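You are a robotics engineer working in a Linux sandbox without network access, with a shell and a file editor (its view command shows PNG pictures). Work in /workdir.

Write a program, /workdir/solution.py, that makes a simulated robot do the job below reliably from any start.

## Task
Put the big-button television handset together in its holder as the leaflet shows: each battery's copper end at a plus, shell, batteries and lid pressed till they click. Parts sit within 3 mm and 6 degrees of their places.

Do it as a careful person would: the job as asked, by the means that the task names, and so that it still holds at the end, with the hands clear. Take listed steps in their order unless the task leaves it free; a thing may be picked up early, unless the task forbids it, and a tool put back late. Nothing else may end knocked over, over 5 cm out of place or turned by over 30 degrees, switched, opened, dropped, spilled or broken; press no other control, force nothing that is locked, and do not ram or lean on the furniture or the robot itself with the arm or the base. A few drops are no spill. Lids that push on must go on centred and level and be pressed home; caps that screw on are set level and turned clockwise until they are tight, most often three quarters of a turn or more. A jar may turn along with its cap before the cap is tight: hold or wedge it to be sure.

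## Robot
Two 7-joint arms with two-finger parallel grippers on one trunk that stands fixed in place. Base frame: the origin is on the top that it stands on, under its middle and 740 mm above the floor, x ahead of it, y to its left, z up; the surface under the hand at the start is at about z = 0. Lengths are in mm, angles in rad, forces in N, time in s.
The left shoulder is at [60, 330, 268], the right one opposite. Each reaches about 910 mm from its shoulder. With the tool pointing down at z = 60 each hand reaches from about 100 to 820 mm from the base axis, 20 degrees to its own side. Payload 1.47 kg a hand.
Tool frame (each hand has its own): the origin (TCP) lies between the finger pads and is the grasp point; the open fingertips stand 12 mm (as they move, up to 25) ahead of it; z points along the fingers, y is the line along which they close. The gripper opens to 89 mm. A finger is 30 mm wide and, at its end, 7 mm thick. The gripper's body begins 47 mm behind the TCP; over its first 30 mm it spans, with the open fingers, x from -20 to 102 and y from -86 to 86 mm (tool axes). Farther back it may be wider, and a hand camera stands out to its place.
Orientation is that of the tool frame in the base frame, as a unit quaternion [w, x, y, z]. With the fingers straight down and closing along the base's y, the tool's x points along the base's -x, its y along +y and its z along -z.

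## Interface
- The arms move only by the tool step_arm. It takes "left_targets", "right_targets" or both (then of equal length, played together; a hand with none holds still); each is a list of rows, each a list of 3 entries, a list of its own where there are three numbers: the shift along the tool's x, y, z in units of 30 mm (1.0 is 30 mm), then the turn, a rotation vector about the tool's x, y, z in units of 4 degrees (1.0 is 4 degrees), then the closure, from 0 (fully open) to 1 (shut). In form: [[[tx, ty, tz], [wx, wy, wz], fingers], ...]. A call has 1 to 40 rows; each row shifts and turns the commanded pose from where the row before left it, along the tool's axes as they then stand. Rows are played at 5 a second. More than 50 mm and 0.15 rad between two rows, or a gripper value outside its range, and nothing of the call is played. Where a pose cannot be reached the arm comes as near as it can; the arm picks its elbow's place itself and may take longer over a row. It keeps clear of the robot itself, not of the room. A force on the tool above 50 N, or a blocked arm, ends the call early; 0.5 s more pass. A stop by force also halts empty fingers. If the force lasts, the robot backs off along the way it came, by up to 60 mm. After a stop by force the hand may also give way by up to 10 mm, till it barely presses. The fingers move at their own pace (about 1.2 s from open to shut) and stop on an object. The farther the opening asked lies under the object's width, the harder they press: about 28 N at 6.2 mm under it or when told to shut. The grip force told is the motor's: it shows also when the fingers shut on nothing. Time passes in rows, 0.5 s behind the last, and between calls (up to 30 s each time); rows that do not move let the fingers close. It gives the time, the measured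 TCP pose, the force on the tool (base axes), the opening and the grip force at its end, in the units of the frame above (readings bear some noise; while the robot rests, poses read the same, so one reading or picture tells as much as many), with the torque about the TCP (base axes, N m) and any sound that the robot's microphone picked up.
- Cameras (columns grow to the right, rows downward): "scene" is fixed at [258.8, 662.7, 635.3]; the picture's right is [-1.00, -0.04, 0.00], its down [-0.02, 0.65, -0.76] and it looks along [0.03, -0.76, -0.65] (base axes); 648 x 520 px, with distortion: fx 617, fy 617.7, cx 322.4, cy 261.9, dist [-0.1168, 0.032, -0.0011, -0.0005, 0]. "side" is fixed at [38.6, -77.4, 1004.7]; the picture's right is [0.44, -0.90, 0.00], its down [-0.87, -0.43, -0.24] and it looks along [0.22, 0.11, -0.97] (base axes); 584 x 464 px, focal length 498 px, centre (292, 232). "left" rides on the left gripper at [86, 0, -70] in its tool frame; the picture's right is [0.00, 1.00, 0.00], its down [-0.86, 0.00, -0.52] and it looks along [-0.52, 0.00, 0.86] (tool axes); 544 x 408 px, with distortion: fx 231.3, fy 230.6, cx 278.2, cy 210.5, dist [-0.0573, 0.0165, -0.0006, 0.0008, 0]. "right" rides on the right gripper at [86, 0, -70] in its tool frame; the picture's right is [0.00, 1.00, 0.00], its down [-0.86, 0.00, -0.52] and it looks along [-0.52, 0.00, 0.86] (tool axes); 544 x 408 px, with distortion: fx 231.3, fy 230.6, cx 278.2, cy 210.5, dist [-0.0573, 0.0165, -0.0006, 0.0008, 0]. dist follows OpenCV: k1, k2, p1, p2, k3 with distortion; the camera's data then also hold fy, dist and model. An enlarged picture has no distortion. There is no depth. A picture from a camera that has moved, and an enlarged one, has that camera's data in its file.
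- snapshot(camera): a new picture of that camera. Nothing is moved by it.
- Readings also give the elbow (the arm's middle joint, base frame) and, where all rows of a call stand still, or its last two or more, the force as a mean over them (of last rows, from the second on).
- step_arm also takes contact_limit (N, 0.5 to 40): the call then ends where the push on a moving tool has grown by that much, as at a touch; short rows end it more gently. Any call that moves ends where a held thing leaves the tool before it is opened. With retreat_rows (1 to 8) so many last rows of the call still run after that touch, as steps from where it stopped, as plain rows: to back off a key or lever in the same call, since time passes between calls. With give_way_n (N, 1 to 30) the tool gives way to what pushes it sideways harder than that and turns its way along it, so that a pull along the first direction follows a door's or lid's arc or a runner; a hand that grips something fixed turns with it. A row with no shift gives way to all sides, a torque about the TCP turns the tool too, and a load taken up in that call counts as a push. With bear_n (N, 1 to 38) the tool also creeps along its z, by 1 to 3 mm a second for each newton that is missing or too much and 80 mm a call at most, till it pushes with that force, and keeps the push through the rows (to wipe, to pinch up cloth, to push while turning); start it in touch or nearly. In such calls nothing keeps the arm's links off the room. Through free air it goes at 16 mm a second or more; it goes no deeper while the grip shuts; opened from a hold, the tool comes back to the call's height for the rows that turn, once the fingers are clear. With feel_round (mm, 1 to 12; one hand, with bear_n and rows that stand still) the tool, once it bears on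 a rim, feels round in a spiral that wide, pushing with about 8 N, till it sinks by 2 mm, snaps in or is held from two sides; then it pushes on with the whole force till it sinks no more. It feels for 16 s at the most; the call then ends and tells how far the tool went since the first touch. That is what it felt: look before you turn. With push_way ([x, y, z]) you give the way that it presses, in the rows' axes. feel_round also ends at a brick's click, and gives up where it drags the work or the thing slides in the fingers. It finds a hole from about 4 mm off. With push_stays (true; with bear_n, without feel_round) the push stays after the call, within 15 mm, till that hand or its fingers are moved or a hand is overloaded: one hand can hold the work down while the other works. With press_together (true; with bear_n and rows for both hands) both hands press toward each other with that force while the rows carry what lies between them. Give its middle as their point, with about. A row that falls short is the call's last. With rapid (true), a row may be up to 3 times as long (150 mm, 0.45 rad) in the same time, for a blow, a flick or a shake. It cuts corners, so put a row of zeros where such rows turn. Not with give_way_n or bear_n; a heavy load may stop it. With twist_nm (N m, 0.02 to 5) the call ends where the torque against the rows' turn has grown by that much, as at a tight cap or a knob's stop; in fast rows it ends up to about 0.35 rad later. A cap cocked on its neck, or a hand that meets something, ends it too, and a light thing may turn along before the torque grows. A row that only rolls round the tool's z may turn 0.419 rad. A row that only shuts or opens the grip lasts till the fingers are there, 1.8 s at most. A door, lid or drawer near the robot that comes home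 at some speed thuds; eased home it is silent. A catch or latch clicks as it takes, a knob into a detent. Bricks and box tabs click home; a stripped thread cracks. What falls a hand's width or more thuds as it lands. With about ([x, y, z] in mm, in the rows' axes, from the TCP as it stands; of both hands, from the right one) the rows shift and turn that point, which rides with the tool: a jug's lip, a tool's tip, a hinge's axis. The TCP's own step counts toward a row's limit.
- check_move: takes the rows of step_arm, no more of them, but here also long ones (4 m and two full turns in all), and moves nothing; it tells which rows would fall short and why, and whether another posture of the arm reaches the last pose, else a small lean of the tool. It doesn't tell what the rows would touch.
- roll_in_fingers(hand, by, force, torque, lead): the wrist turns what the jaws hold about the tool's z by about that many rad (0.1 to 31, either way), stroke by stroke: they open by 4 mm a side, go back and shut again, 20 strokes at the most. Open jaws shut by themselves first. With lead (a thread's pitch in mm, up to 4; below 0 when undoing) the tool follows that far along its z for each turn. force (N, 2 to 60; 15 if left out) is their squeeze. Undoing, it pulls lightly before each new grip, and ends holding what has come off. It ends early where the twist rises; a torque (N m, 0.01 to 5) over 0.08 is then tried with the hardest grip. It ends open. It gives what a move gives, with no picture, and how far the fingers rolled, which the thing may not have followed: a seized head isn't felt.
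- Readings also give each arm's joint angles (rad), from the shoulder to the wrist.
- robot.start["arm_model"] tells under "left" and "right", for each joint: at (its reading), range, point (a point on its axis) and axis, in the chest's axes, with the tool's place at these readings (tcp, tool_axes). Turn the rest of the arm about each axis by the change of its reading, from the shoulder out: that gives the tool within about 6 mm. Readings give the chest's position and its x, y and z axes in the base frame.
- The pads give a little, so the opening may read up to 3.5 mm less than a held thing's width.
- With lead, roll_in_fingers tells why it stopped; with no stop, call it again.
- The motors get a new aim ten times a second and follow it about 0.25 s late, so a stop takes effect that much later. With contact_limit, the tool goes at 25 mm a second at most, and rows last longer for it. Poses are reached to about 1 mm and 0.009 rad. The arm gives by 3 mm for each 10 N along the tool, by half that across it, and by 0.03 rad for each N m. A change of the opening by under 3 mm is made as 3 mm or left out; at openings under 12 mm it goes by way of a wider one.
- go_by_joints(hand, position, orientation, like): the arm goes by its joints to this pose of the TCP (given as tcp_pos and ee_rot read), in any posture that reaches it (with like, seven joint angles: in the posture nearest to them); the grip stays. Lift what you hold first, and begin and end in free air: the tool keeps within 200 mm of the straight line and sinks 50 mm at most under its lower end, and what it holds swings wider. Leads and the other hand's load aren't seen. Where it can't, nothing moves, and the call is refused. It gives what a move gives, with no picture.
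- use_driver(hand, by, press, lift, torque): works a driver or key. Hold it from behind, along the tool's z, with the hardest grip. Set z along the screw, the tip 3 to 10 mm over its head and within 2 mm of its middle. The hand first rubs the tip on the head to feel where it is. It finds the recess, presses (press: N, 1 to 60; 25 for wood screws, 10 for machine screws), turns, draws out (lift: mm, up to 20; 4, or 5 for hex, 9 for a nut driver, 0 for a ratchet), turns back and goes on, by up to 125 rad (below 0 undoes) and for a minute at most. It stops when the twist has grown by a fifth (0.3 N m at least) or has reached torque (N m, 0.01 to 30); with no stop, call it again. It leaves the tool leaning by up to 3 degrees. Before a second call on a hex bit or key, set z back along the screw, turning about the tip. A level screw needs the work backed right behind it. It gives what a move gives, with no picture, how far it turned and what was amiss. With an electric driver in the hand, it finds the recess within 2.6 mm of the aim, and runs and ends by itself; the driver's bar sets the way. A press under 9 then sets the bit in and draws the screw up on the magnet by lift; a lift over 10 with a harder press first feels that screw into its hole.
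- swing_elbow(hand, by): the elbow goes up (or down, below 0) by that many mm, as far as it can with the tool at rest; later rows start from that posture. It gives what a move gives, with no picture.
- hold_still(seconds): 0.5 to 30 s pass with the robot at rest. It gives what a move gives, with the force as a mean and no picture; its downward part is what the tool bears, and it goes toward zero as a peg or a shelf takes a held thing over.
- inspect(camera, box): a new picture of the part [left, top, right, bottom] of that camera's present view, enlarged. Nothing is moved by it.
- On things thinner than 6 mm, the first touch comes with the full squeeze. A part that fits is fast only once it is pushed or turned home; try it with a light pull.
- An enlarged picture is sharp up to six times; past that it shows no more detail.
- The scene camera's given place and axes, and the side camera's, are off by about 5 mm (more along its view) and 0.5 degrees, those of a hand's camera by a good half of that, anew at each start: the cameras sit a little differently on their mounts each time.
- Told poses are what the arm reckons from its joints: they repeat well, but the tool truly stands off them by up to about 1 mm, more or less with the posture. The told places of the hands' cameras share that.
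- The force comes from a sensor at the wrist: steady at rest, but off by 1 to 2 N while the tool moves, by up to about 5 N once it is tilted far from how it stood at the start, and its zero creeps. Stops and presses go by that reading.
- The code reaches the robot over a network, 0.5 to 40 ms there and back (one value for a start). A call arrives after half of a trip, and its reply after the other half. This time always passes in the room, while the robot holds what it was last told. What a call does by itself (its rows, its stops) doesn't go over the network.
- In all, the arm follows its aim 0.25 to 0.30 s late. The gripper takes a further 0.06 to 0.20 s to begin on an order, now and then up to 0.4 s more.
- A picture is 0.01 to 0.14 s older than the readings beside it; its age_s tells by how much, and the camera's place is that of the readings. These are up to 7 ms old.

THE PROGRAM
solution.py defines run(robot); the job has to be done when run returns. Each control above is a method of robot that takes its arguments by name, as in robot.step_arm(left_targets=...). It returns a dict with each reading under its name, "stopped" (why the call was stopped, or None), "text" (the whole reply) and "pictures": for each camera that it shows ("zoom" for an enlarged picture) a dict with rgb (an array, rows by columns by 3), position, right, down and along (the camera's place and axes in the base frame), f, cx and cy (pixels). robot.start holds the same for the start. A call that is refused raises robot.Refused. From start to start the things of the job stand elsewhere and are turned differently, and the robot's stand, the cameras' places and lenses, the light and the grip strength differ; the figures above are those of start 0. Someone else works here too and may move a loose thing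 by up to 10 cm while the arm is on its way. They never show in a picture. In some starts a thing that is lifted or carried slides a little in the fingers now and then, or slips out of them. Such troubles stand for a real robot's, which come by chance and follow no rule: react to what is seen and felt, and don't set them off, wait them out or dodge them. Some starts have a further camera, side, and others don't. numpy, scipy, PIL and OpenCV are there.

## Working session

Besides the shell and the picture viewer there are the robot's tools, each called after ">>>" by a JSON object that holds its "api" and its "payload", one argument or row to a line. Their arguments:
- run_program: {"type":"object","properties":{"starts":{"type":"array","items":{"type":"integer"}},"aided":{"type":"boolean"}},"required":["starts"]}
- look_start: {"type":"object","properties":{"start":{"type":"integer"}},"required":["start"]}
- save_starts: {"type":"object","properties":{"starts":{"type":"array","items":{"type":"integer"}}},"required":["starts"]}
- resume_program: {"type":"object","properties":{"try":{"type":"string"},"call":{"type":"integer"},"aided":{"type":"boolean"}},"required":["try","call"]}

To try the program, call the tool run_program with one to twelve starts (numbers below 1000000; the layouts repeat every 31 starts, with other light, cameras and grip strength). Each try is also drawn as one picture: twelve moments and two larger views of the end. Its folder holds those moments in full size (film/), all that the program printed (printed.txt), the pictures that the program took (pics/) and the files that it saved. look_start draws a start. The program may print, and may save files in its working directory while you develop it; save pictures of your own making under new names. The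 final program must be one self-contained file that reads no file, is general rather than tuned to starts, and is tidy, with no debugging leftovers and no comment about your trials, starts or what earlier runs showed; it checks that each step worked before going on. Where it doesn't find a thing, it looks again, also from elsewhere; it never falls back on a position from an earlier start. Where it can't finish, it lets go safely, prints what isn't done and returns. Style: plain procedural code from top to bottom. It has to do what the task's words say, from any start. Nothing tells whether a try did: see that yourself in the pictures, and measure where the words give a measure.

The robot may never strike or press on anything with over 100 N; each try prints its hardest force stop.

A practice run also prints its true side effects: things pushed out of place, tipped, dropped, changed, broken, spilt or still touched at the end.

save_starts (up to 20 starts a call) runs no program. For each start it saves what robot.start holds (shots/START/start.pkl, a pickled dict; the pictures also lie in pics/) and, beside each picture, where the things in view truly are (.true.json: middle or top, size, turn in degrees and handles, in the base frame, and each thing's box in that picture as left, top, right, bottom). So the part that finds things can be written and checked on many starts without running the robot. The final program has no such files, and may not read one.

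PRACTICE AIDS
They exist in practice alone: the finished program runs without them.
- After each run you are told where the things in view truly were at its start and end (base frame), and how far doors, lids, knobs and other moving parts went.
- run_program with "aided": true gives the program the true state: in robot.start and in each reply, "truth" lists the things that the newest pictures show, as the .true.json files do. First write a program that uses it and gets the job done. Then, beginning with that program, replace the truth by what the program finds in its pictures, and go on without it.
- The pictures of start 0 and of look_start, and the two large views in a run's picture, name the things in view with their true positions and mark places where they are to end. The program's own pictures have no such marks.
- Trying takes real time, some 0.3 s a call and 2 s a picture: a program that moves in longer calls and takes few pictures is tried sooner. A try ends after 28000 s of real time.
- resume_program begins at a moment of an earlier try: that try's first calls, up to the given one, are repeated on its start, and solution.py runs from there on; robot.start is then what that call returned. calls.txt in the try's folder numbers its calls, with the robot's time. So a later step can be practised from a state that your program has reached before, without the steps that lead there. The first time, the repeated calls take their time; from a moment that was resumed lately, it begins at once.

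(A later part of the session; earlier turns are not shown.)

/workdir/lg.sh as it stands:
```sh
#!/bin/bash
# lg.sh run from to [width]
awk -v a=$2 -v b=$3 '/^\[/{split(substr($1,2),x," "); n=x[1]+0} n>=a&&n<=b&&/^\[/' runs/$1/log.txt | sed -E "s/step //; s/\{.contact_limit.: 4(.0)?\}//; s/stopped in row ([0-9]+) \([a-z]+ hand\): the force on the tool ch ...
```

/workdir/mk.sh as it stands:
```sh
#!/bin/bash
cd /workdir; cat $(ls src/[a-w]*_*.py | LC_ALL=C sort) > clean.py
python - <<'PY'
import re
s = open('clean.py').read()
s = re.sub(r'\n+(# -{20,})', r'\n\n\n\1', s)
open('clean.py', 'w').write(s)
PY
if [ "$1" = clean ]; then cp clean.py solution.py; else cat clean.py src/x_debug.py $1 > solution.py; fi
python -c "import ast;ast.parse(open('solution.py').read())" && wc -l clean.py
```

View /workdir/v/x.jpg

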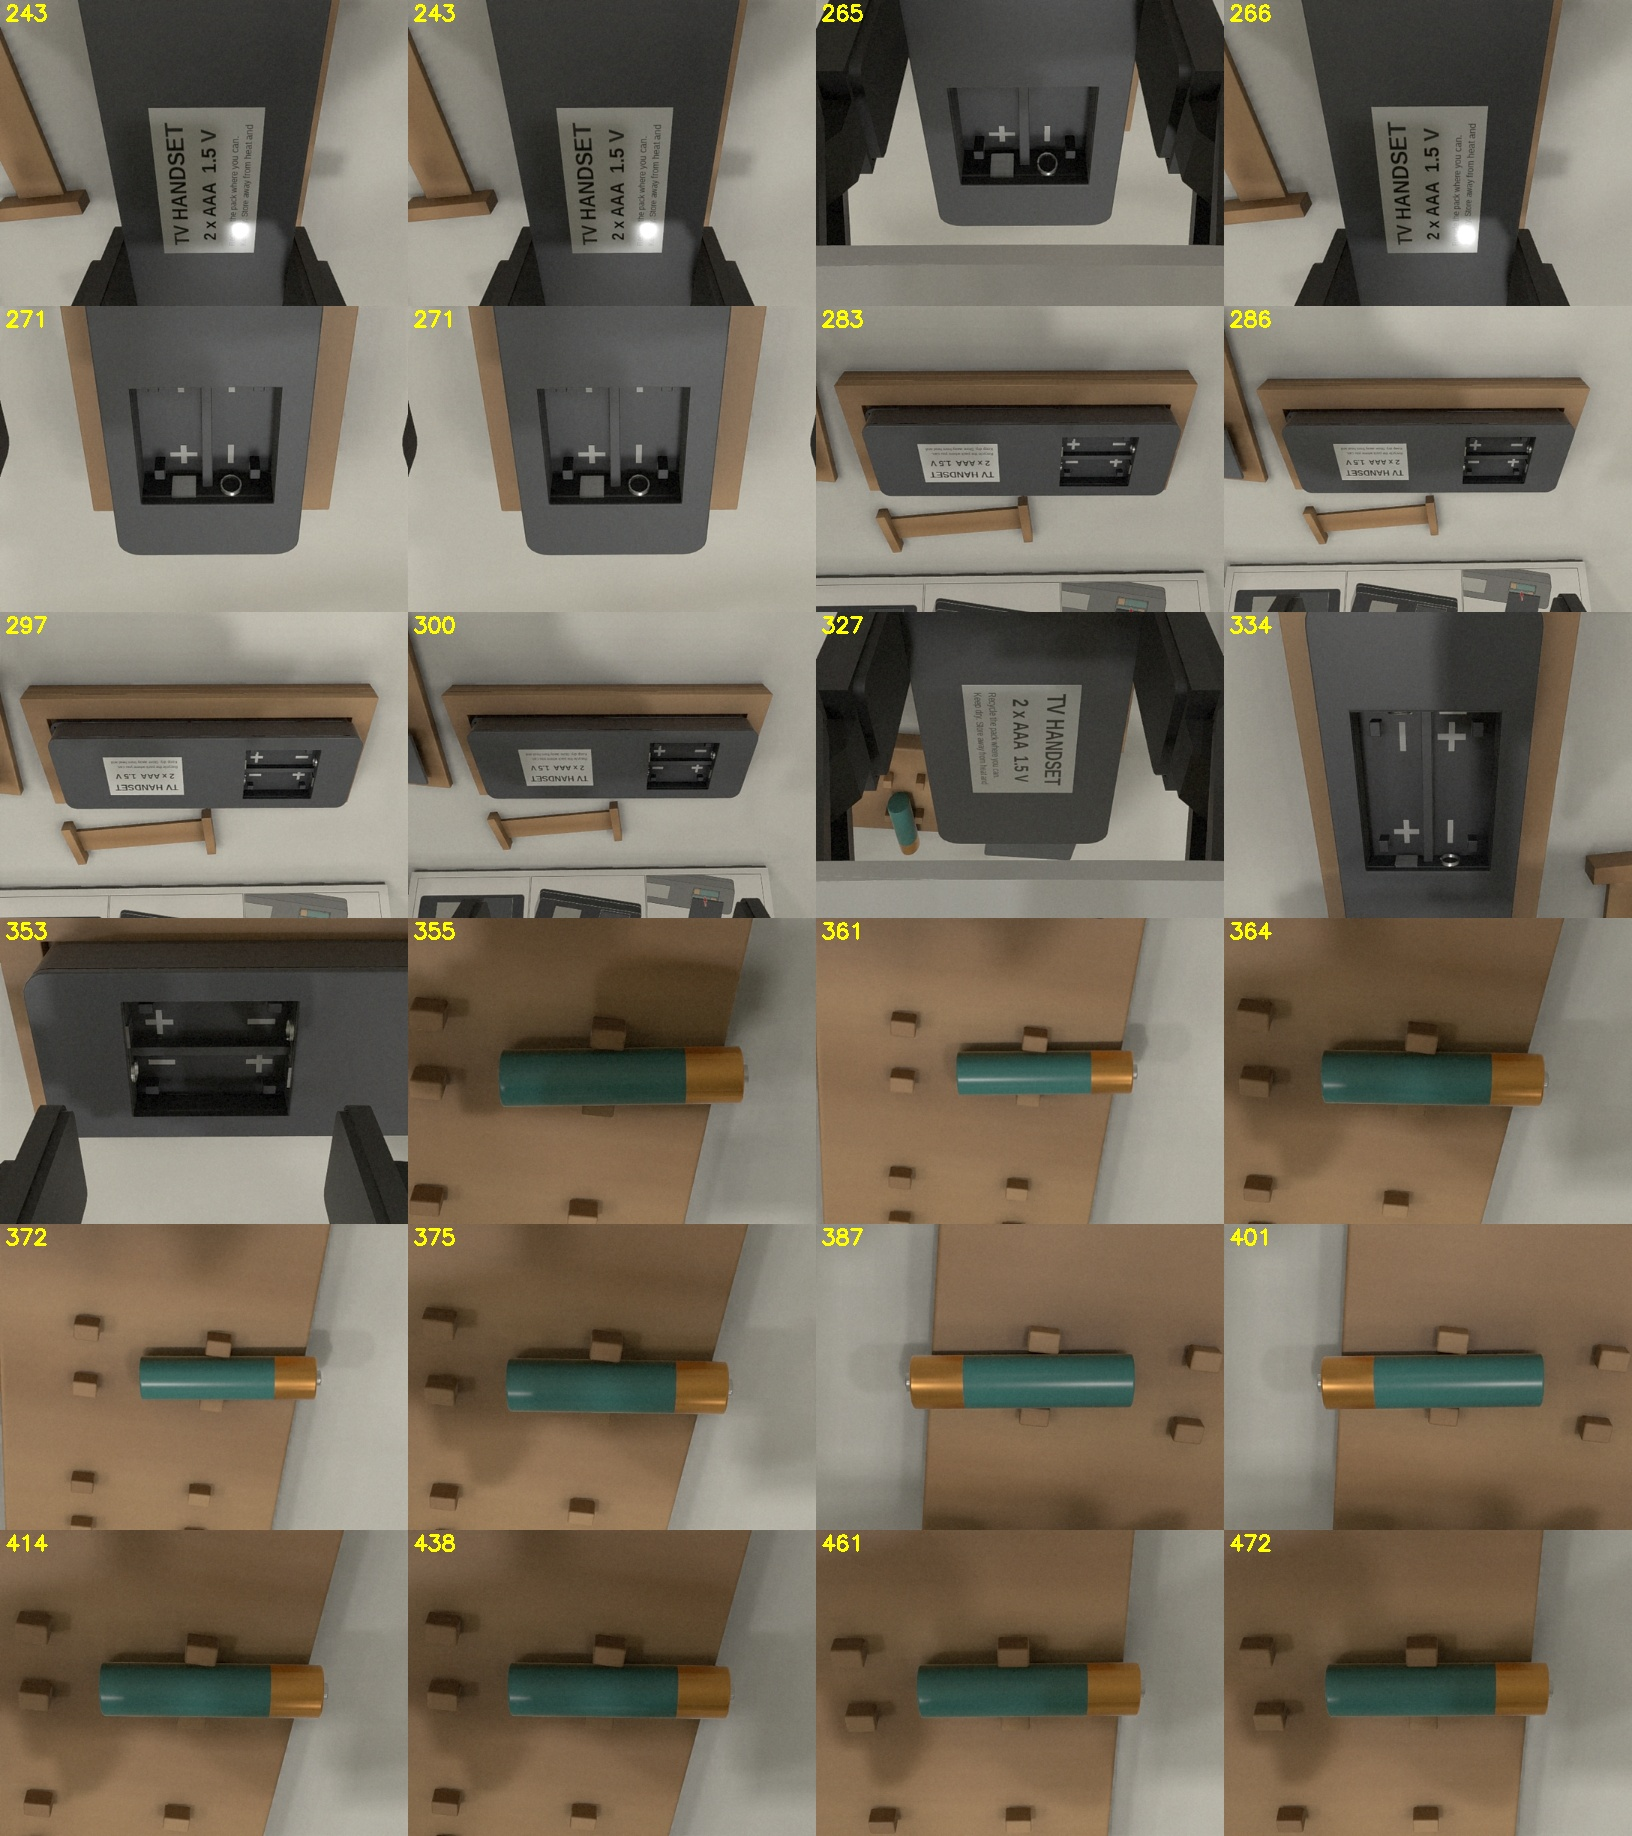

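```bash
cd /workdir; ./mk.sh; for r in runs/*_start{9,40,71,102,133,164,195,226}; do [ -f $r/calls.txt ] && echo $r $(wc -l < $r/calls.txt); done
```

```text
1356 clean.py
runs/015_start9 303
runs/016_start9 82
runs/021_start9 328
runs/041_start71 290
runs/054_start102 374
runs/058_start133 335
runs/065_start164 385
runs/080_start195 319
runs/095_start226 569
```

>>> {"api": "run_program", "payload": {
  "starts": [226,227]
}}

```text
start 226: the program ran to its end; ended at 867 s after 553 calls; force stops 0; side effects: none; picture: runs/096_start226/film.png
truly, at the start (base frame, mm): round button middle [406.0, 141.0, 8.0], turned -125.0 degrees; rocker button middle [227.0, 164.0, 8.0], turned 42.0 degrees; rocker button middle [277.0, 129.0, 8.0], turned -32.0 degrees; big round button middle [452.0, 65.0, 8.0], turned -114.0 degrees; square button middle [440.0, 210.0, 8.0], turned 95.0 degrees; square button middle [252.0, 74.0, 8.0], turned -79.0 degrees; square button middle [385.0, 101.0, 8.0], turned -82.0 degrees; square button middle [344.0, 114.0, 8.0], turned 160.0 degrees; circuit board middle [449.0, -94.0, 17.0], turned -84.0 degrees; handset back shell middle [176.0, -35.0, 10.0], turned -24.0 degrees; copper-ended battery middle [168.0, -246.0, 5.0], turned -105.0 degrees; copper-ended battery middle [294.0, -228.0, 13.0], turned -90.0 degrees; battery lid middle [360.0, -216.0, 18.0], turned -97.0 degrees; handset leaflet middle [616.0, -65.0, 133.0], turned -89.0 degrees; router middle [574.0, -338.0, 80.0], turned -90.0 degrees; handset front shell middle [355.0, -40.0, 24.0], turned -90.0 degrees
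truly, at the end (base frame, mm): round button middle [367.0, -112.0, 19.0], turned 171.0 degrees; rocker button middle [343.0, -79.0, 19.0], turned 90.0 degrees; rocker button middle [368.0, -79.0, 19.0], turned -90.0 degrees; big round button middle [356.0, -41.0, 19.0], turned -94.0 degrees; square button middle [368.0, -9.0, 19.0], turned 90.0 degrees; square button middle [343.0, -9.0, 19.0], turned -90.0 degrees; square button middle [368.0, 19.0, 19.0], turned -90.0 degrees; square button middle [343.0, 19.0, 19.0], turned -180.0 degrees; circuit board middle [356.0, -39.0, 32.0], turned -90.0 degrees; handset back shell middle [356.0, -39.0, 33.0], turned -90.0 degrees; copper-ended battery middle [363.0, 10.0, 37.0], turned 90.0 degrees; copper-ended battery middle [349.0, 10.0, 37.0], turned -90.0 degrees; battery lid middle [356.0, 10.0, 43.0], turned -90.0 degrees; network plug middle [410.0, -523.0, 7.0], turned -90.0 degrees; video lead middle [294.0, -405.0, 3.0]
211 go held thing l; 215 down circuit board; 218 show circuit board; 236 down circuit board; 297 gras first battery; 308 gras first battery; 323 go held thing l; 326 down first battery; 336 gras first battery; 347 gras first battery; 358 gras first battery; 373 drag first battery; 383 gras first battery; 397 go held thing l; 400 down first battery; 410 gras first battery; 428 down first battery; 454 gras second battery; 476 down second battery; 491 show second battery; 514 down second battery; The handset is put together.

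start 227: the program ran to its end; ended at 572 s after 406 calls; force stops 0; side effects: none; picture: runs/096_start227/film.png
truly, at the start (base frame, mm): round button middle [347.0, 118.0, 8.0], turned -114.0 degrees; rocker button middle [223.0, 160.0, 8.0], turned -161.0 degrees; rocker button middle [434.0, 253.0, 8.0], turned 134.0 degrees; big round button middle [288.0, 128.0, 8.0], turned -87.0 degrees; square button middle [443.0, 201.0, 8.0], turned 90.0 degrees; square button middle [287.0, 86.0, 8.0], turned 41.0 degrees; square button middle [343.0, 260.0, 8.0], turned -17.0 degrees; square button middle [370.0, 162.0, 8.0], turned 175.0 degrees; circuit board middle [449.0, -57.0, 17.0], turned -95.0 degrees; handset back shell middle [216.0, -51.0, 10.0], turned -63.0 degrees; copper-ended battery middle [263.0, -238.0, 13.0], turned -96.0 degrees; copper-ended battery middle [312.0, -180.0, 5.0], turned -166.0 degrees; battery lid middle [372.0, -249.0, 18.0], turned -96.0 degrees; handset front shell middle [355.0, -40.0, 24.0], turned -90.0 degrees; ribbed rest middle [449.0, -57.0, 6.0], turned -95.0 degrees; handset leaflet middle [609.0, -56.0, 133.0], turned -90.0 degrees
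truly, at the end (base frame, mm): round button middle [366.0, -114.0, 19.0], turned -91.0 degrees; rocker button middle [367.0, -81.0, 19.0], turned -90.0 degrees; rocker button middle [342.0, -80.0, 19.0], turned 90.0 degrees; big round button middle [355.0, -43.0, 19.0], turned -91.0 degrees; square button middle [368.0, -11.0, 19.0], turned 90.0 degrees; square button middle [342.0, -10.0, 19.0], turned 0.0 degrees; square button middle [368.0, 17.0, 19.0], turned -90.0 degrees; square button middle [343.0, 18.0, 19.0], turned 180.0 degrees; circuit board middle [355.0, -41.0, 32.0], turned -90.0 degrees; handset back shell middle [355.0, -41.0, 33.0], turned -90.0 degrees; copper-ended battery middle [362.0, 8.0, 37.0], turned 89.0 degrees; copper-ended battery middle [348.0, 8.0, 37.0], turned -90.0 degrees; battery lid middle [355.0, 8.0, 43.0], turned -90.0 degrees; network plug middle [410.0, -523.0, 7.0], turned -90.0 degrees; video lead middle [293.0, -405.0, 3.0]
186 loca blue; 284 show first battery; 295 gras first battery; 310 gras first battery; 344 down first battery; The handset is put together.
```

```bash
cd /workdir; ./lg.sh 096_start226 285 480 190 | grep -v "slid \|set_opening\|measure_base\|look_down\|slide/lift"
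```

```text
[285 359s] ==== plan first battery right 0 (0, 0, 0) (191.37,-64.94,5.32 y1.21 t0.0,-0.0)
[286 362s] r go/hover 15 (-49.68,-7.72,93.46 y0.03 t0.1,-0.1) F [-0.5 0.6 0.1] o 59.6 J1.2,0.1,-0.4 
[288 365s] r go/hover 8 (191.42,-64.89,62.56 y1.09 t0.2,0.0) F [-0.7 0.7 0.1] o 30.4 J0.9,-0.5,-0.6 
[289 365s] fit#107 locate BATTERY 0.77 (187.58,-60.86,13.27 y0.48 t-0.0,-0.0) d (-3.70,4.16,7.95 y-0.73 t-0.0,-0.0)
[290 366s] swin r straighten/plan/pick_up 0 (191.62,-64.89,62.26 y1.09 t-0.0,0.0) F [-0.6 0.8 0. ] o 30.4 J0.7,-0.5,-0.4 {'hand': 'right', 'by': 300} 
[291 366s] ==== plan first battery right 270 (0, 0, 0) (187.58,-60.86,13.27 y0.48 t-0.0,-0.0)
[292 367s] swin r straighten/go/hover 0 (191.52,-64.79,62.46 y1.09 t-0.0,0.0) F [-0.6 0.9 0.1] o 30.4 J0.7,-0.5,-0.4 {'hand': 'right', 'by': 300} 
[293 371s] r go/hover 14 (-49.98,-7.82,91.86 y-90.15 t0.1,0.2) F [-0.6 0.6 -0.1] o 59.6 J0.9,0.1,0.0 
[295 373s] r go/hover 8 (188.21,-61.30,68.36 y-89.46 t-0.2,-0.1) F [-0.7 0.8 0.2] o 63.7 J0.6,-0.4,-0.2 
[296 373s] fit#110 locate BATTERY 0.78 (187.51,-60.73,13.29 y1.29 t-0.0,-0.0) d (-0.08,0.13,0.03 y0.81 t0.0,-0.0)
[297 377s] r creep/grasp 14 (187.10,-60.11,35.86 y-88.54 t-0.2,-0.2) F [-1. 0.4 1.1] o 50.4 J0.6,-0.3,-0.3 TOUCH 13
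[297 377s] !!!! FAILED grasp first battery
[302 380s] fit#111 identify* BATTERY 0.63 (177.07,-61.95,10.77 y177.54 t4.1,-2.3) d (-1.11,-2.36,5.46 y-2.17 t4.1,-2.3)
[302 380s] fit#112 identify* BATTERY 0.86 (187.59,-61.95,10.58 y1.51 t1.9,2.6) d (1.63,2.41,5.27 y1.81 t1.9,2.6)
[305 385s] fit#113 identify* BATTERY 0.89 (188.25,-61.72,12.03 y1.88 t2.3,-0.0) d (-4.29,0.28,1.42 y0.45 t0.4,-2.6)
[305 385s] fit#114 identify* BATTERY 0.61 (178.12,-61.93,11.82 y-177.54 t-3.4,-2.0) d (4.42,-0.33,1.53 y0.96 t-1.5,0.5)
[306 385s] ==== plan first battery right 0 (0, 0, 0) TRAIL (188.25,-61.72,12.03 y1.88 t2.3,-0.0)
[307 393s] r go/hover 14 (187.41,-61.71,89.66 y1.90 t-2.2,-0.1) F [-0.7 0.6 -0.1] o 30.4 J0.8,-0.6,-0.5 
[308 397s] r creep/grasp 19 (187.31,-61.81,38.66 y1.90 t-2.2,-0.1) F [-0.8 1. 1. ] o 17.2 J0.9,-0.3,-0.5 TOUCH 17
[308 397s] !!!! FAILED grasp first battery
[314 403s] fit#115 identify* BATTERY 0.60 (177.59,-62.43,10.37 y-178.78 t-1.8,-2.4) d (-1.29,-2.04,5.06 y1.48 t-1.8,-2.4)
[314 403s] fit#116 identify* BATTERY 0.88 (187.78,-62.10,10.78 y1.43 t1.7,2.5) d (1.49,2.41,5.47 y1.69 t1.7,2.5)
[317 409s] fit#117 identify* BATTERY 0.89 (188.15,-61.55,12.65 y3.10 t3.7,2.5) d (-4.56,0.62,1.84 y1.67 t2.0,0.0)
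[317 409s] fit#118 identify* BATTERY 0.63 (177.99,-61.96,12.15 y-177.51 t-3.4,-2.0) d (4.75,-0.44,1.63 y1.07 t-1.7,0.5)
[318 409s] ==== plan first battery right 0 (0, 11, 0) TRAIL (188.15,-61.55,12.65 y3.10 t3.7,2.5)
[319 418s] r go/hover 14 (175.41,-62.75,89.46 y3.11 t-3.5,2.6) F [-0.6 0.6 -0.3] o 30.4 J0.6,-0.5,-0.1 
[320 422s] r creep/grasp 19 (175.42,-63.75,37.46 y3.11 t-3.6,2.5) F [-0.7 0.7 0.7] o 17.7 J0.6,-0.3,-0.1 TOUCH 17
[323 426s] r go/set_down 11 (175.92,-64.04,73.86 y3.11 t-3.5,2.6) F [-0.4 0.5 0. ] o 0.0 J0.6,-0.5,-0.1 stopped in row 2 (right hand): the held thing left the tool 
[323 426s] GO FAILED right (48.78,-90.61,45.86 y3.10 t-0.0,-0.0) at (175.92,-64.04,73.86 y3.11 t-3.5,2.6) [ 0.58 -0.45 -0.1 2.98 -0.21 0.61 -0.96]
[330 435s] fit#119 identify* BATTERY 0.62 (177.63,-62.60,9.97 y-179.87 t-1.8,-1.6) d (0.13,-2.09,4.66 y3.46 t-1.8,-1.6)
[330 435s] fit#120 identify* BATTERY 0.85 (187.84,-62.71,9.96 y0.24 t1.2,3.4) d (0.07,2.57,4.65 y3.58 t1.2,3.4)
[333 440s] fit#121 identify* BATTERY 0.91 (187.95,-61.79,12.14 y0.70 t1.9,-0.0) d (-4.85,1.05,2.12 y0.53 t0.7,-3.4)
[333 440s] fit#122 identify* BATTERY 0.63 (177.82,-61.80,11.97 y-178.81 t-3.1,0.0) d (4.98,-1.07,2.16 y1.02 t-1.9,3.4)
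[334 440s] ==== plan first battery right 0 (0, 0, 0) TRAIL (187.95,-61.79,12.14 y0.70 t1.9,-0.0)
[335 448s] r go/hover 14 (186.91,-61.61,90.06 y1.01 t-2.0,0.1) F [-0.5 0.9 -0.2] o 29.9 J0.7,-0.5,-0.3 
[336 452s] r creep/grasp 19 (186.71,-61.11,38.66 y0.85 t-1.9,-0.0) F [-0.7 0.6 0.5] o 17.2 J0.7,-0.3,-0.3 TOUCH 16
[336 452s] !!!! FAILED grasp first battery
[341 457s] fit#123 identify* BATTERY 0.58 (176.68,-61.78,11.18 y176.63 t4.0,-2.0) d (-0.63,-3.01,5.87 y-3.13 t4.0,-2.0)
[341 457s] fit#124 identify* BATTERY 0.87 (187.20,-61.96,10.99 y0.66 t1.9,2.1) d (1.16,2.88,5.68 y0.90 t1.9,2.1)
[344 462s] fit#125 identify* BATTERY 0.88 (187.61,-61.83,11.92 y0.60 t1.7,2.1) d (-4.56,0.15,0.91 y-0.06 t-0.2,-0.0)
[344 462s] fit#126 identify* BATTERY 0.62 (177.50,-61.75,11.88 y-178.43 t-3.6,-2.1) d (4.66,-0.35,1.20 y0.91 t-1.7,0.0)
[345 462s] ==== plan first battery right 270 (0, 0, 0) TRAIL (187.61,-61.83,11.92 y0.60 t1.7,2.1)
[346 468s] r go/hover 4 (187.51,-63.00,87.56 y-89.60 t1.8,1.6) F [-0.6 0.8 -0.1] o 63.9 J0.4,-0.5,0.1 
[347 471s] r creep/grasp 19 (187.11,-62.51,36.46 y-89.15 t2.2,1.6) F [-0.6 0.8 0.2] o 50.8 J0.3,-0.3,0.1 TOUCH 16
[347 471s] !!!! FAILED grasp first battery
[352 474s] fit#127 identify* BATTERY 0.64 (177.21,-62.24,10.48 y-179.61 t-2.2,-2.4) d (-0.93,-2.46,5.17 y0.76 t-2.2,-2.4)
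[352 474s] fit#128 identify* BATTERY 0.90 (187.41,-62.09,10.92 y0.70 t2.0,2.3) d (1.13,2.68,5.61 y1.07 t2.0,2.3)
[355 480s] fit#129 identify* BATTERY 0.89 (187.76,-61.55,12.55 y2.04 t3.8,0.6) d (-4.59,0.60,1.59 y1.40 t1.7,-1.7)
[355 480s] fit#130 identify* BATTERY 0.63 (177.58,-61.81,12.01 y-178.53 t-3.4,-2.1) d (4.78,-0.44,1.42 y0.78 t-1.4,0.2)
[356 480s] ==== plan first battery right 90 (0, 0, 0) TRAIL (187.76,-61.55,12.55 y2.04 t3.8,0.6)
[357 492s] r go/hover 27 (186.11,-61.31,88.36 y92.01 t-0.7,-3.8) F [-0.5 0.6 -0.2] o 63.9 J0.8,-0.5,-0.4 
[358 495s] r creep/grasp 18 (185.71,-62.21,37.76 y92.01 t-0.7,-3.7) F [-0.8 0.4 0.7] o 50.8 J0.8,-0.3,-0.5 TOUCH 16
[358 495s] !!!! FAILED grasp first battery
[364 499s] fit#131 identify* BATTERY 0.64 (177.50,-60.62,10.04 y178.93 t-3.3,-0.0) d (-0.16,-0.88,4.73 y-0.85 t-3.3,-0.0)
[364 499s] fit#132 identify* BATTERY 0.93 (187.68,-60.82,10.78 y-1.03 t3.1,0.0) d (0.35,0.72,5.47 y-0.82 t3.1,0.0)
[368 506s] fit#133 identify* BATTERY 0.92 (187.22,-61.00,12.29 y-2.46 t3.7,-1.5) d (-5.37,-0.19,1.54 y-1.34 t0.6,-1.6)
[368 506s] fit#134 identify* BATTERY 0.65 (177.08,-60.61,11.80 y177.67 t-4.5,0.2) d (5.53,-0.01,1.60 y-1.28 t-1.4,0.3)
[370 516s] r go/touch 4 (187.01,-61.21,81.16 y72.48 t-0.1,0.1) F [-0.6 0.7 -0.2] o 0.0 J0.6,-0.5,-0.2 
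[371 519s] r creep/touch/drag 15 (187.01,-60.61,42.76 y72.59 t0.1,-0.1) F [-0.6 0.7 -0.1] o 0.0 J0.6,-0.3,-0.2 TOUCH 12
[372 523s] r drag 17 (156.37,-79.71,41.26 y72.59 t0.1,-0.1) F [-0.6 0.7 -0.4] o 0.0 J0.7,-0.3,-0.1 {'bear_n': 4, 'give_way_n': 8} 
[377 526s] fit#135 identify* BATTERY 0.69 (177.91,-60.31,10.69 y172.28 t1.1,1.0) d (0.59,0.05,5.38 y0.46 t1.1,1.0)
[377 526s] fit#136 identify* BATTERY 0.91 (188.01,-61.70,10.71 y-7.69 t-1.0,-1.0) d (-0.40,0.02,5.40 y0.48 t-1.0,-1.0)
[380 532s] fit#137 identify* BATTERY 0.91 (187.50,-62.16,12.56 y-9.83 t4.9,-1.4) d (-5.47,-0.56,1.83 y-2.14 t5.9,-0.4)
[380 532s] fit#138 identify* BATTERY 0.65 (177.48,-60.54,11.95 y170.72 t-4.4,0.9) d (5.61,0.28,1.06 y-1.59 t-5.4,-0.1)
[381 532s] ==== plan first battery right 0 (0, 11, 0) TRAIL (187.50,-62.16,12.56 y-9.83 t4.9,-1.4)
[382 541s] r go/hover 15 (174.70,-59.25,88.46 y-10.00 t-4.9,-1.1) F [-0.4 0.3 -0.3] o 30.8 J0.4,-0.4,0.1 
[383 545s] r creep/grasp 19 (174.00,-59.45,37.46 y-10.00 t-4.9,-1.1) F [-0.6 -0.1 0.7] o 17.7 J0.4,-0.2,0.1 TOUCH 17
[383 545s] !!!! FAILED grasp first battery
[388 550s] fit#139 identify* BATTERY 0.67 (177.46,-62.01,10.50 y171.83 t1.2,0.0) d (-0.27,-2.47,5.19 y-0.14 t1.2,0.0)
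[388 550s] fit#140 identify* BATTERY 0.87 (187.58,-63.25,10.55 y-7.99 t-1.3,2.4) d (0.47,2.65,5.24 y0.04 t-1.3,2.4)
[391 556s] fit#141 identify* BATTERY 0.89 (187.88,-62.50,12.38 y-5.38 t3.0,-0.7) d (-4.85,0.86,1.80 y2.55 t4.2,-3.2)
[391 556s] fit#142 identify* BATTERY 0.60 (177.75,-61.45,12.00 y174.18 t-2.9,0.0) d (5.01,-0.47,1.20 y2.12 t-4.1,2.5)
[392 556s] ==== plan first battery right 0 (0, -11, 0) TRAIL (187.88,-62.50,12.38 y-5.38 t3.0,-0.7)
[393 565s] r go/hover 15 (198.11,-62.67,90.26 y-5.34 t-2.9,-0.9) F [-0.6 0.4 -0.3] o 30.4 J0.4,-0.5,0.0 
[394 569s] r creep/grasp 18 (198.21,-62.27,38.66 y-5.34 t-2.9,-0.9) F [-0.5 0.4 0.4] o 17.2 J0.4,-0.3,0.0 TOUCH 16
[397 572s] r go/set_down 11 (197.92,-63.47,72.66 y-5.34 t-2.8,-0.8) F [-0.4 0.2 -0.4] o 0.0 J0.4,-0.4,0.0 stopped in row 2 (right hand): the held thing left the tool 
[397 572s] GO FAILED right (71.53,-91.09,45.99 y-5.38 t-0.0,0.0) at (197.92,-63.47,72.66 y-5.34 t-2.8,-0.8) [ 0.4 -0.45 0. 2.97 -0.06 0.66 -1.02]
[404 581s] fit#143 identify* BATTERY 0.55 (178.55,-62.44,8.71 y173.03 t-3.2,0.0) d (0.40,-1.79,3.40 y1.35 t-3.2,0.0)
[404 581s] fit#144 identify* BATTERY 0.78 (188.74,-63.98,8.59 y-6.67 t2.9,-0.0) d (-0.09,1.75,3.28 y1.66 t2.9,-0.0)
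[407 587s] fit#145 identify* BATTERY 0.88 (188.69,-62.49,12.53 y-5.91 t3.5,-0.1) d (-5.03,1.46,3.95 y0.76 t0.7,-0.0)
[407 587s] fit#146 identify* BATTERY 0.62 (178.59,-61.36,12.05 y173.66 t-3.4,-0.2) d (5.21,-1.42,3.98 y0.32 t-0.5,-0.2)
[408 587s] ==== plan first battery right 0 (0, 0, 0) TRAIL (188.69,-62.49,12.53 y-5.91 t3.5,-0.1)
[409 594s] r go/hover 14 (187.21,-62.61,89.66 y-5.80 t-3.5,-0.1) F [-0.3 0.6 -0.2] o 30.8 J0.5,-0.5,-0.1 
[410 598s] r creep/grasp 19 (186.91,-62.21,38.86 y-5.80 t-3.5,-0.1) F [-0.2 0.7 0.1] o 17.7 J0.5,-0.3,-0.1 TOUCH 17
[410 598s] !!!! FAILED grasp first battery
[415 603s] fit#147 identify* BATTERY 0.68 (177.92,-61.73,10.47 y170.99 t1.0,-0.0) d (-0.36,-2.97,5.15 y-1.77 t1.0,-0.0)
[415 603s] fit#148 identify* BATTERY 0.89 (188.02,-63.19,10.43 y-8.67 t-1.1,-0.0) d (0.56,2.79,5.12 y-1.42 t-1.1,-0.0)
[418 608s] fit#149 identify* BATTERY 0.87 (188.61,-62.59,12.41 y-6.00 t3.3,1.5) d (-4.55,0.68,1.99 y2.70 t4.4,1.5)
[418 608s] fit#150 identify* BATTERY 0.61 (178.49,-61.45,11.93 y173.49 t-3.1,-1.4) d (4.71,-0.28,1.30 y2.19 t-4.2,-1.3)
[419 608s] ==== plan first battery right 270 (0, 0, 0) TRAIL (188.61,-62.59,12.41 y-6.00 t3.3,1.5)
[420 614s] r go/hover 4 (187.41,-62.61,88.06 y-96.04 t1.4,3.4) F [-0.4 0.6 -0.2] o 63.9 J0.2,-0.5,0.3 
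[421 617s] r creep/grasp 18 (186.82,-63.71,34.86 y-96.04 t1.4,3.4) F [-0.3 0.3 0. ] o 50.8 J0.2,-0.3,0.3 TOUCH 17
[424 623s] r go/set_down 11 (60.71,-91.34,43.06 y-95.99 t0.1,-0.0) F [-0.7 0.6 -0.1] o 44.9 J0.4,-0.1,0.5 
[426 627s] r creep/set_down 12 (60.31,-90.94,28.46 y-95.99 t0.1,-0.0) F [-0.4 0.7 0.4] o 44.9 J0.3,-0.1,0.5 TOUCH 10
[429 629s] ==== plan first battery right 0 (0, 0, 0) (60.39,-90.21,5.25 y-6.00 t0.0,0.0)
[430 633s] r go/hover 14 (-49.38,-6.62,94.46 y-0.13 t-0.0,-0.2) F [-0.5 0.7 0. ] o 59.6 J0.4,0.1,0.5 
[432 634s] r go/hover 5 (60.21,-90.14,62.46 y-5.80 t0.2,-0.0) F [-0.2 0.6 0. ] o 30.4 J0.4,-0.2,0.5 
[433 634s] fit#153 locate BATTERY 0.67 (58.93,-89.74,5.28 y-7.65 t-0.0,-0.0) d (-1.50,0.31,0.03 y-1.65 t-0.0,-0.0)
[434 638s] r creep/grasp 14 (58.80,-89.05,27.46 y-7.83 t-0.0,-0.2) F [-0.4 0.8 0. ] o 17.7 J0.4,-0.1,0.5 
[436 642s] r go/put_in 11 (-49.88,-6.82,75.46 y0.04 t-0.2,0.5) F [-0.5 0.8 -0.1] o 9.9 J0.4,0.2,0.5 
[437 642s] fit#154 sits_well BATTERY 0.27 (-49.54,-6.43,53.28 y0.03 t0.1,0.5) d (0.06,0.20,-0.00 y-0.01 t-0.0,-0.0)
[438 644s] r creep/lower_in 4 (-49.78,-6.82,69.06 y0.03 t-0.2,-0.1) F [-0.5 0.7 -0.1] o 9.9 J0.4,0.2,0.5 
[441 647s] r go/hover 2 (-49.48,-7.12,94.86 y0.04 t0.2,-0.1) F [-0.4 0.9 0.1] o 34.5 J0.4,0.1,0.5 
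[442 647s] fit#155 seen_seated BATTERY 0.68 (-50.22,-7.05,37.11 y0.01 t-0.1,0.0) d (-0.72,0.07,-0.11 y-0.00 t-0.1,0.0)
[444 650s] r go/touch 2 (-49.98,-7.32,109.46 y0.03 t-0.2,0.0) F [-0.4 1. -0.5] o 0.0 J0.4,0.1,0.5 
[445 653s] r creep/touch/press_home 15 (-50.48,-6.72,66.26 y0.03 t-0.0,0.0) F [-0.9 0.2 3.1] o 0.0 J0.4,0.2,0.5 
[446 656s] r bear/press_home 8 (-50.98,-6.12,65.96 y0.03 t-0.1,0.1) F [-2.6 -2.9 11.5] o 0.0 J0.4,0.2,0.5 {'bear_n': 12} {'heard': 'snap'}
[448 657s] ==== plan second battery right 180 (35, 11, 0) (202.70,-184.79,5.30 y-15.32 t-0.0,0.0)
[449 659s] r go/hover 2 (-48.93,8.08,94.86 y0.04 t0.4,-0.1) F [-0.7 0.7 -0.1] o 43.2 J0.4,0.2,0.5 
[451 666s] r go/hover 31 (197.63,-183.17,72.96 y164.80 t34.9,-0.1) F [ 0.1 0.2 -1.1] o 30.8 J-0.1,-0.7,1.2 
[452 666s] fit#158 locate BATTERY 0.85 (206.17,-186.44,5.30 y-15.31 t-0.0,-0.0) d (3.78,-0.67,-0.01 y0.01 t0.0,-0.0)
[453 672s] r creep/grasp 14 (200.93,-184.96,37.46 y164.80 t34.9,-0.1) F [ 0.1 0.2 -1.2] o 17.7 J-0.2,-0.6,1.4 
[454 673s] !!!! FAILED grasp second battery
[462 690s] fit#159 identify* BATTERY 0.62 (193.76,-190.37,1.33 y164.44 t-0.8,-0.0) d (-0.16,-0.20,-3.98 y-1.01 t-0.8,-0.0)
[462 690s] fit#160 identify* BATTERY 0.93 (203.60,-193.11,1.88 y-15.51 t0.5,0.0) d (0.37,0.02,-3.43 y-0.96 t0.5,0.0)
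[466 698s] fit#161 identify* BATTERY 0.92 (203.96,-193.41,3.94 y-15.81 t3.4,-1.9) d (-4.56,-0.20,2.06 y-0.28 t2.9,-1.9)
[466 698s] fit#162 identify* BATTERY 0.64 (194.16,-190.66,3.41 y164.22 t-3.3,2.0) d (4.74,0.17,1.62 y-0.25 t-2.8,2.0)
[467 698s] ==== plan second battery right 0 (-22, -11, 0) TRAIL (203.96,-193.41,3.94 y-15.81 t3.4,-1.9)
[468 712s] r go/hover 34 (203.76,-192.35,87.76 y-15.64 t-25.4,-1.9) F [ 0.1 0.4 -0.9] o 29.9 J1.1,-0.6,-0.2 
[469 716s] r creep/grasp 18 (204.86,-192.95,31.36 y-15.64 t-25.4,-1.9) F [ 0.2 0.2 -0.9] o 17.2 J1.1,-0.4,-0.2 
[472 722s] r go/set_down 12 (61.98,-170.74,47.46 y-15.72 t-22.1,-0.0) F [ 0.1 0.2 -0.8] o 10.3 J1.2,-0.0,-0.1 
[474 725s] r creep/set_down 11 (61.68,-170.24,30.86 y-15.73 t-22.2,-0.1) F [0.1 0.5 0.1] o 9.9 J1.2,0.0,-0.1 TOUCH 11
[477 728s] ==== plan second battery right 0 (0, 0, 0) (59.40,-169.59,5.25 y-15.81 t0.0,0.0)
[478 734s] r go/hover 26 (-50.43,7.28,94.16 y179.87 t0.2,0.1) F [-0.2 0.8 -0.2] o 59.6 J1.0,0.2,-0.1 
[480 740s] r go/hover 23 (60.18,-169.74,61.76 y-15.65 t-0.0,-0.2) F [-0.2 0.6 -0.2] o 30.4 J1.3,-0.4,-0.2 
```

```bash
cd /workdir; ls; wc -l src/*; diff -r src src_095 && echo same
```

```text
ca.py
cal0.npy
cal1.py
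cal2.py
calL.npy
calR.npy
clean.py
dev_086.py
drop.py
drop_b.py
drop_o.py
drop_s.py
ds.py
e1.py
ed.py
exp1.py
final_065.py
final_080.py
final_095.py
fit0.py
fv.py
ins.py
lg.sh
lib.py
lib0.py
m2.py
mk.sh
mont.py
mounts.pkl
old_collect.py
pics
pv.py
rect.py
rs.py
runs
seq.py
shots
solution.py
solution_044.py
solution_058.py
src
src_011
src_016
src_021
src_026
src_034
src_044
src_057
src_063
src_065
src_080
src_086
src_095
st.py
start0
t1.py
t10.py
t11.py
t12.py
t13.py
t14.py
t15.py
t16.py
t17.py
t18.py
t19.py
t2.py
t20.py
t21.py
t22.py
t23.py
t24.py
t3.py
t30.py
t31.py
t32.py
t33.py
t34.py
t35.py
t36.py
t4.py
t5.py
t6.py
t7.py
t8.py
t9.py
truth.py
v
yw.py
   25 src/a_head.py
  251 src/b_motion.py
  104 src/bb_models.py
   66 src/c_camera.py
  130 src/d_fit.py
  142 src/e_find.py
  192 src/f_look.py
  339 src/g_work.py
  103 src/h_main.py
   89 src/x_debug.py
 1441 total
same
```

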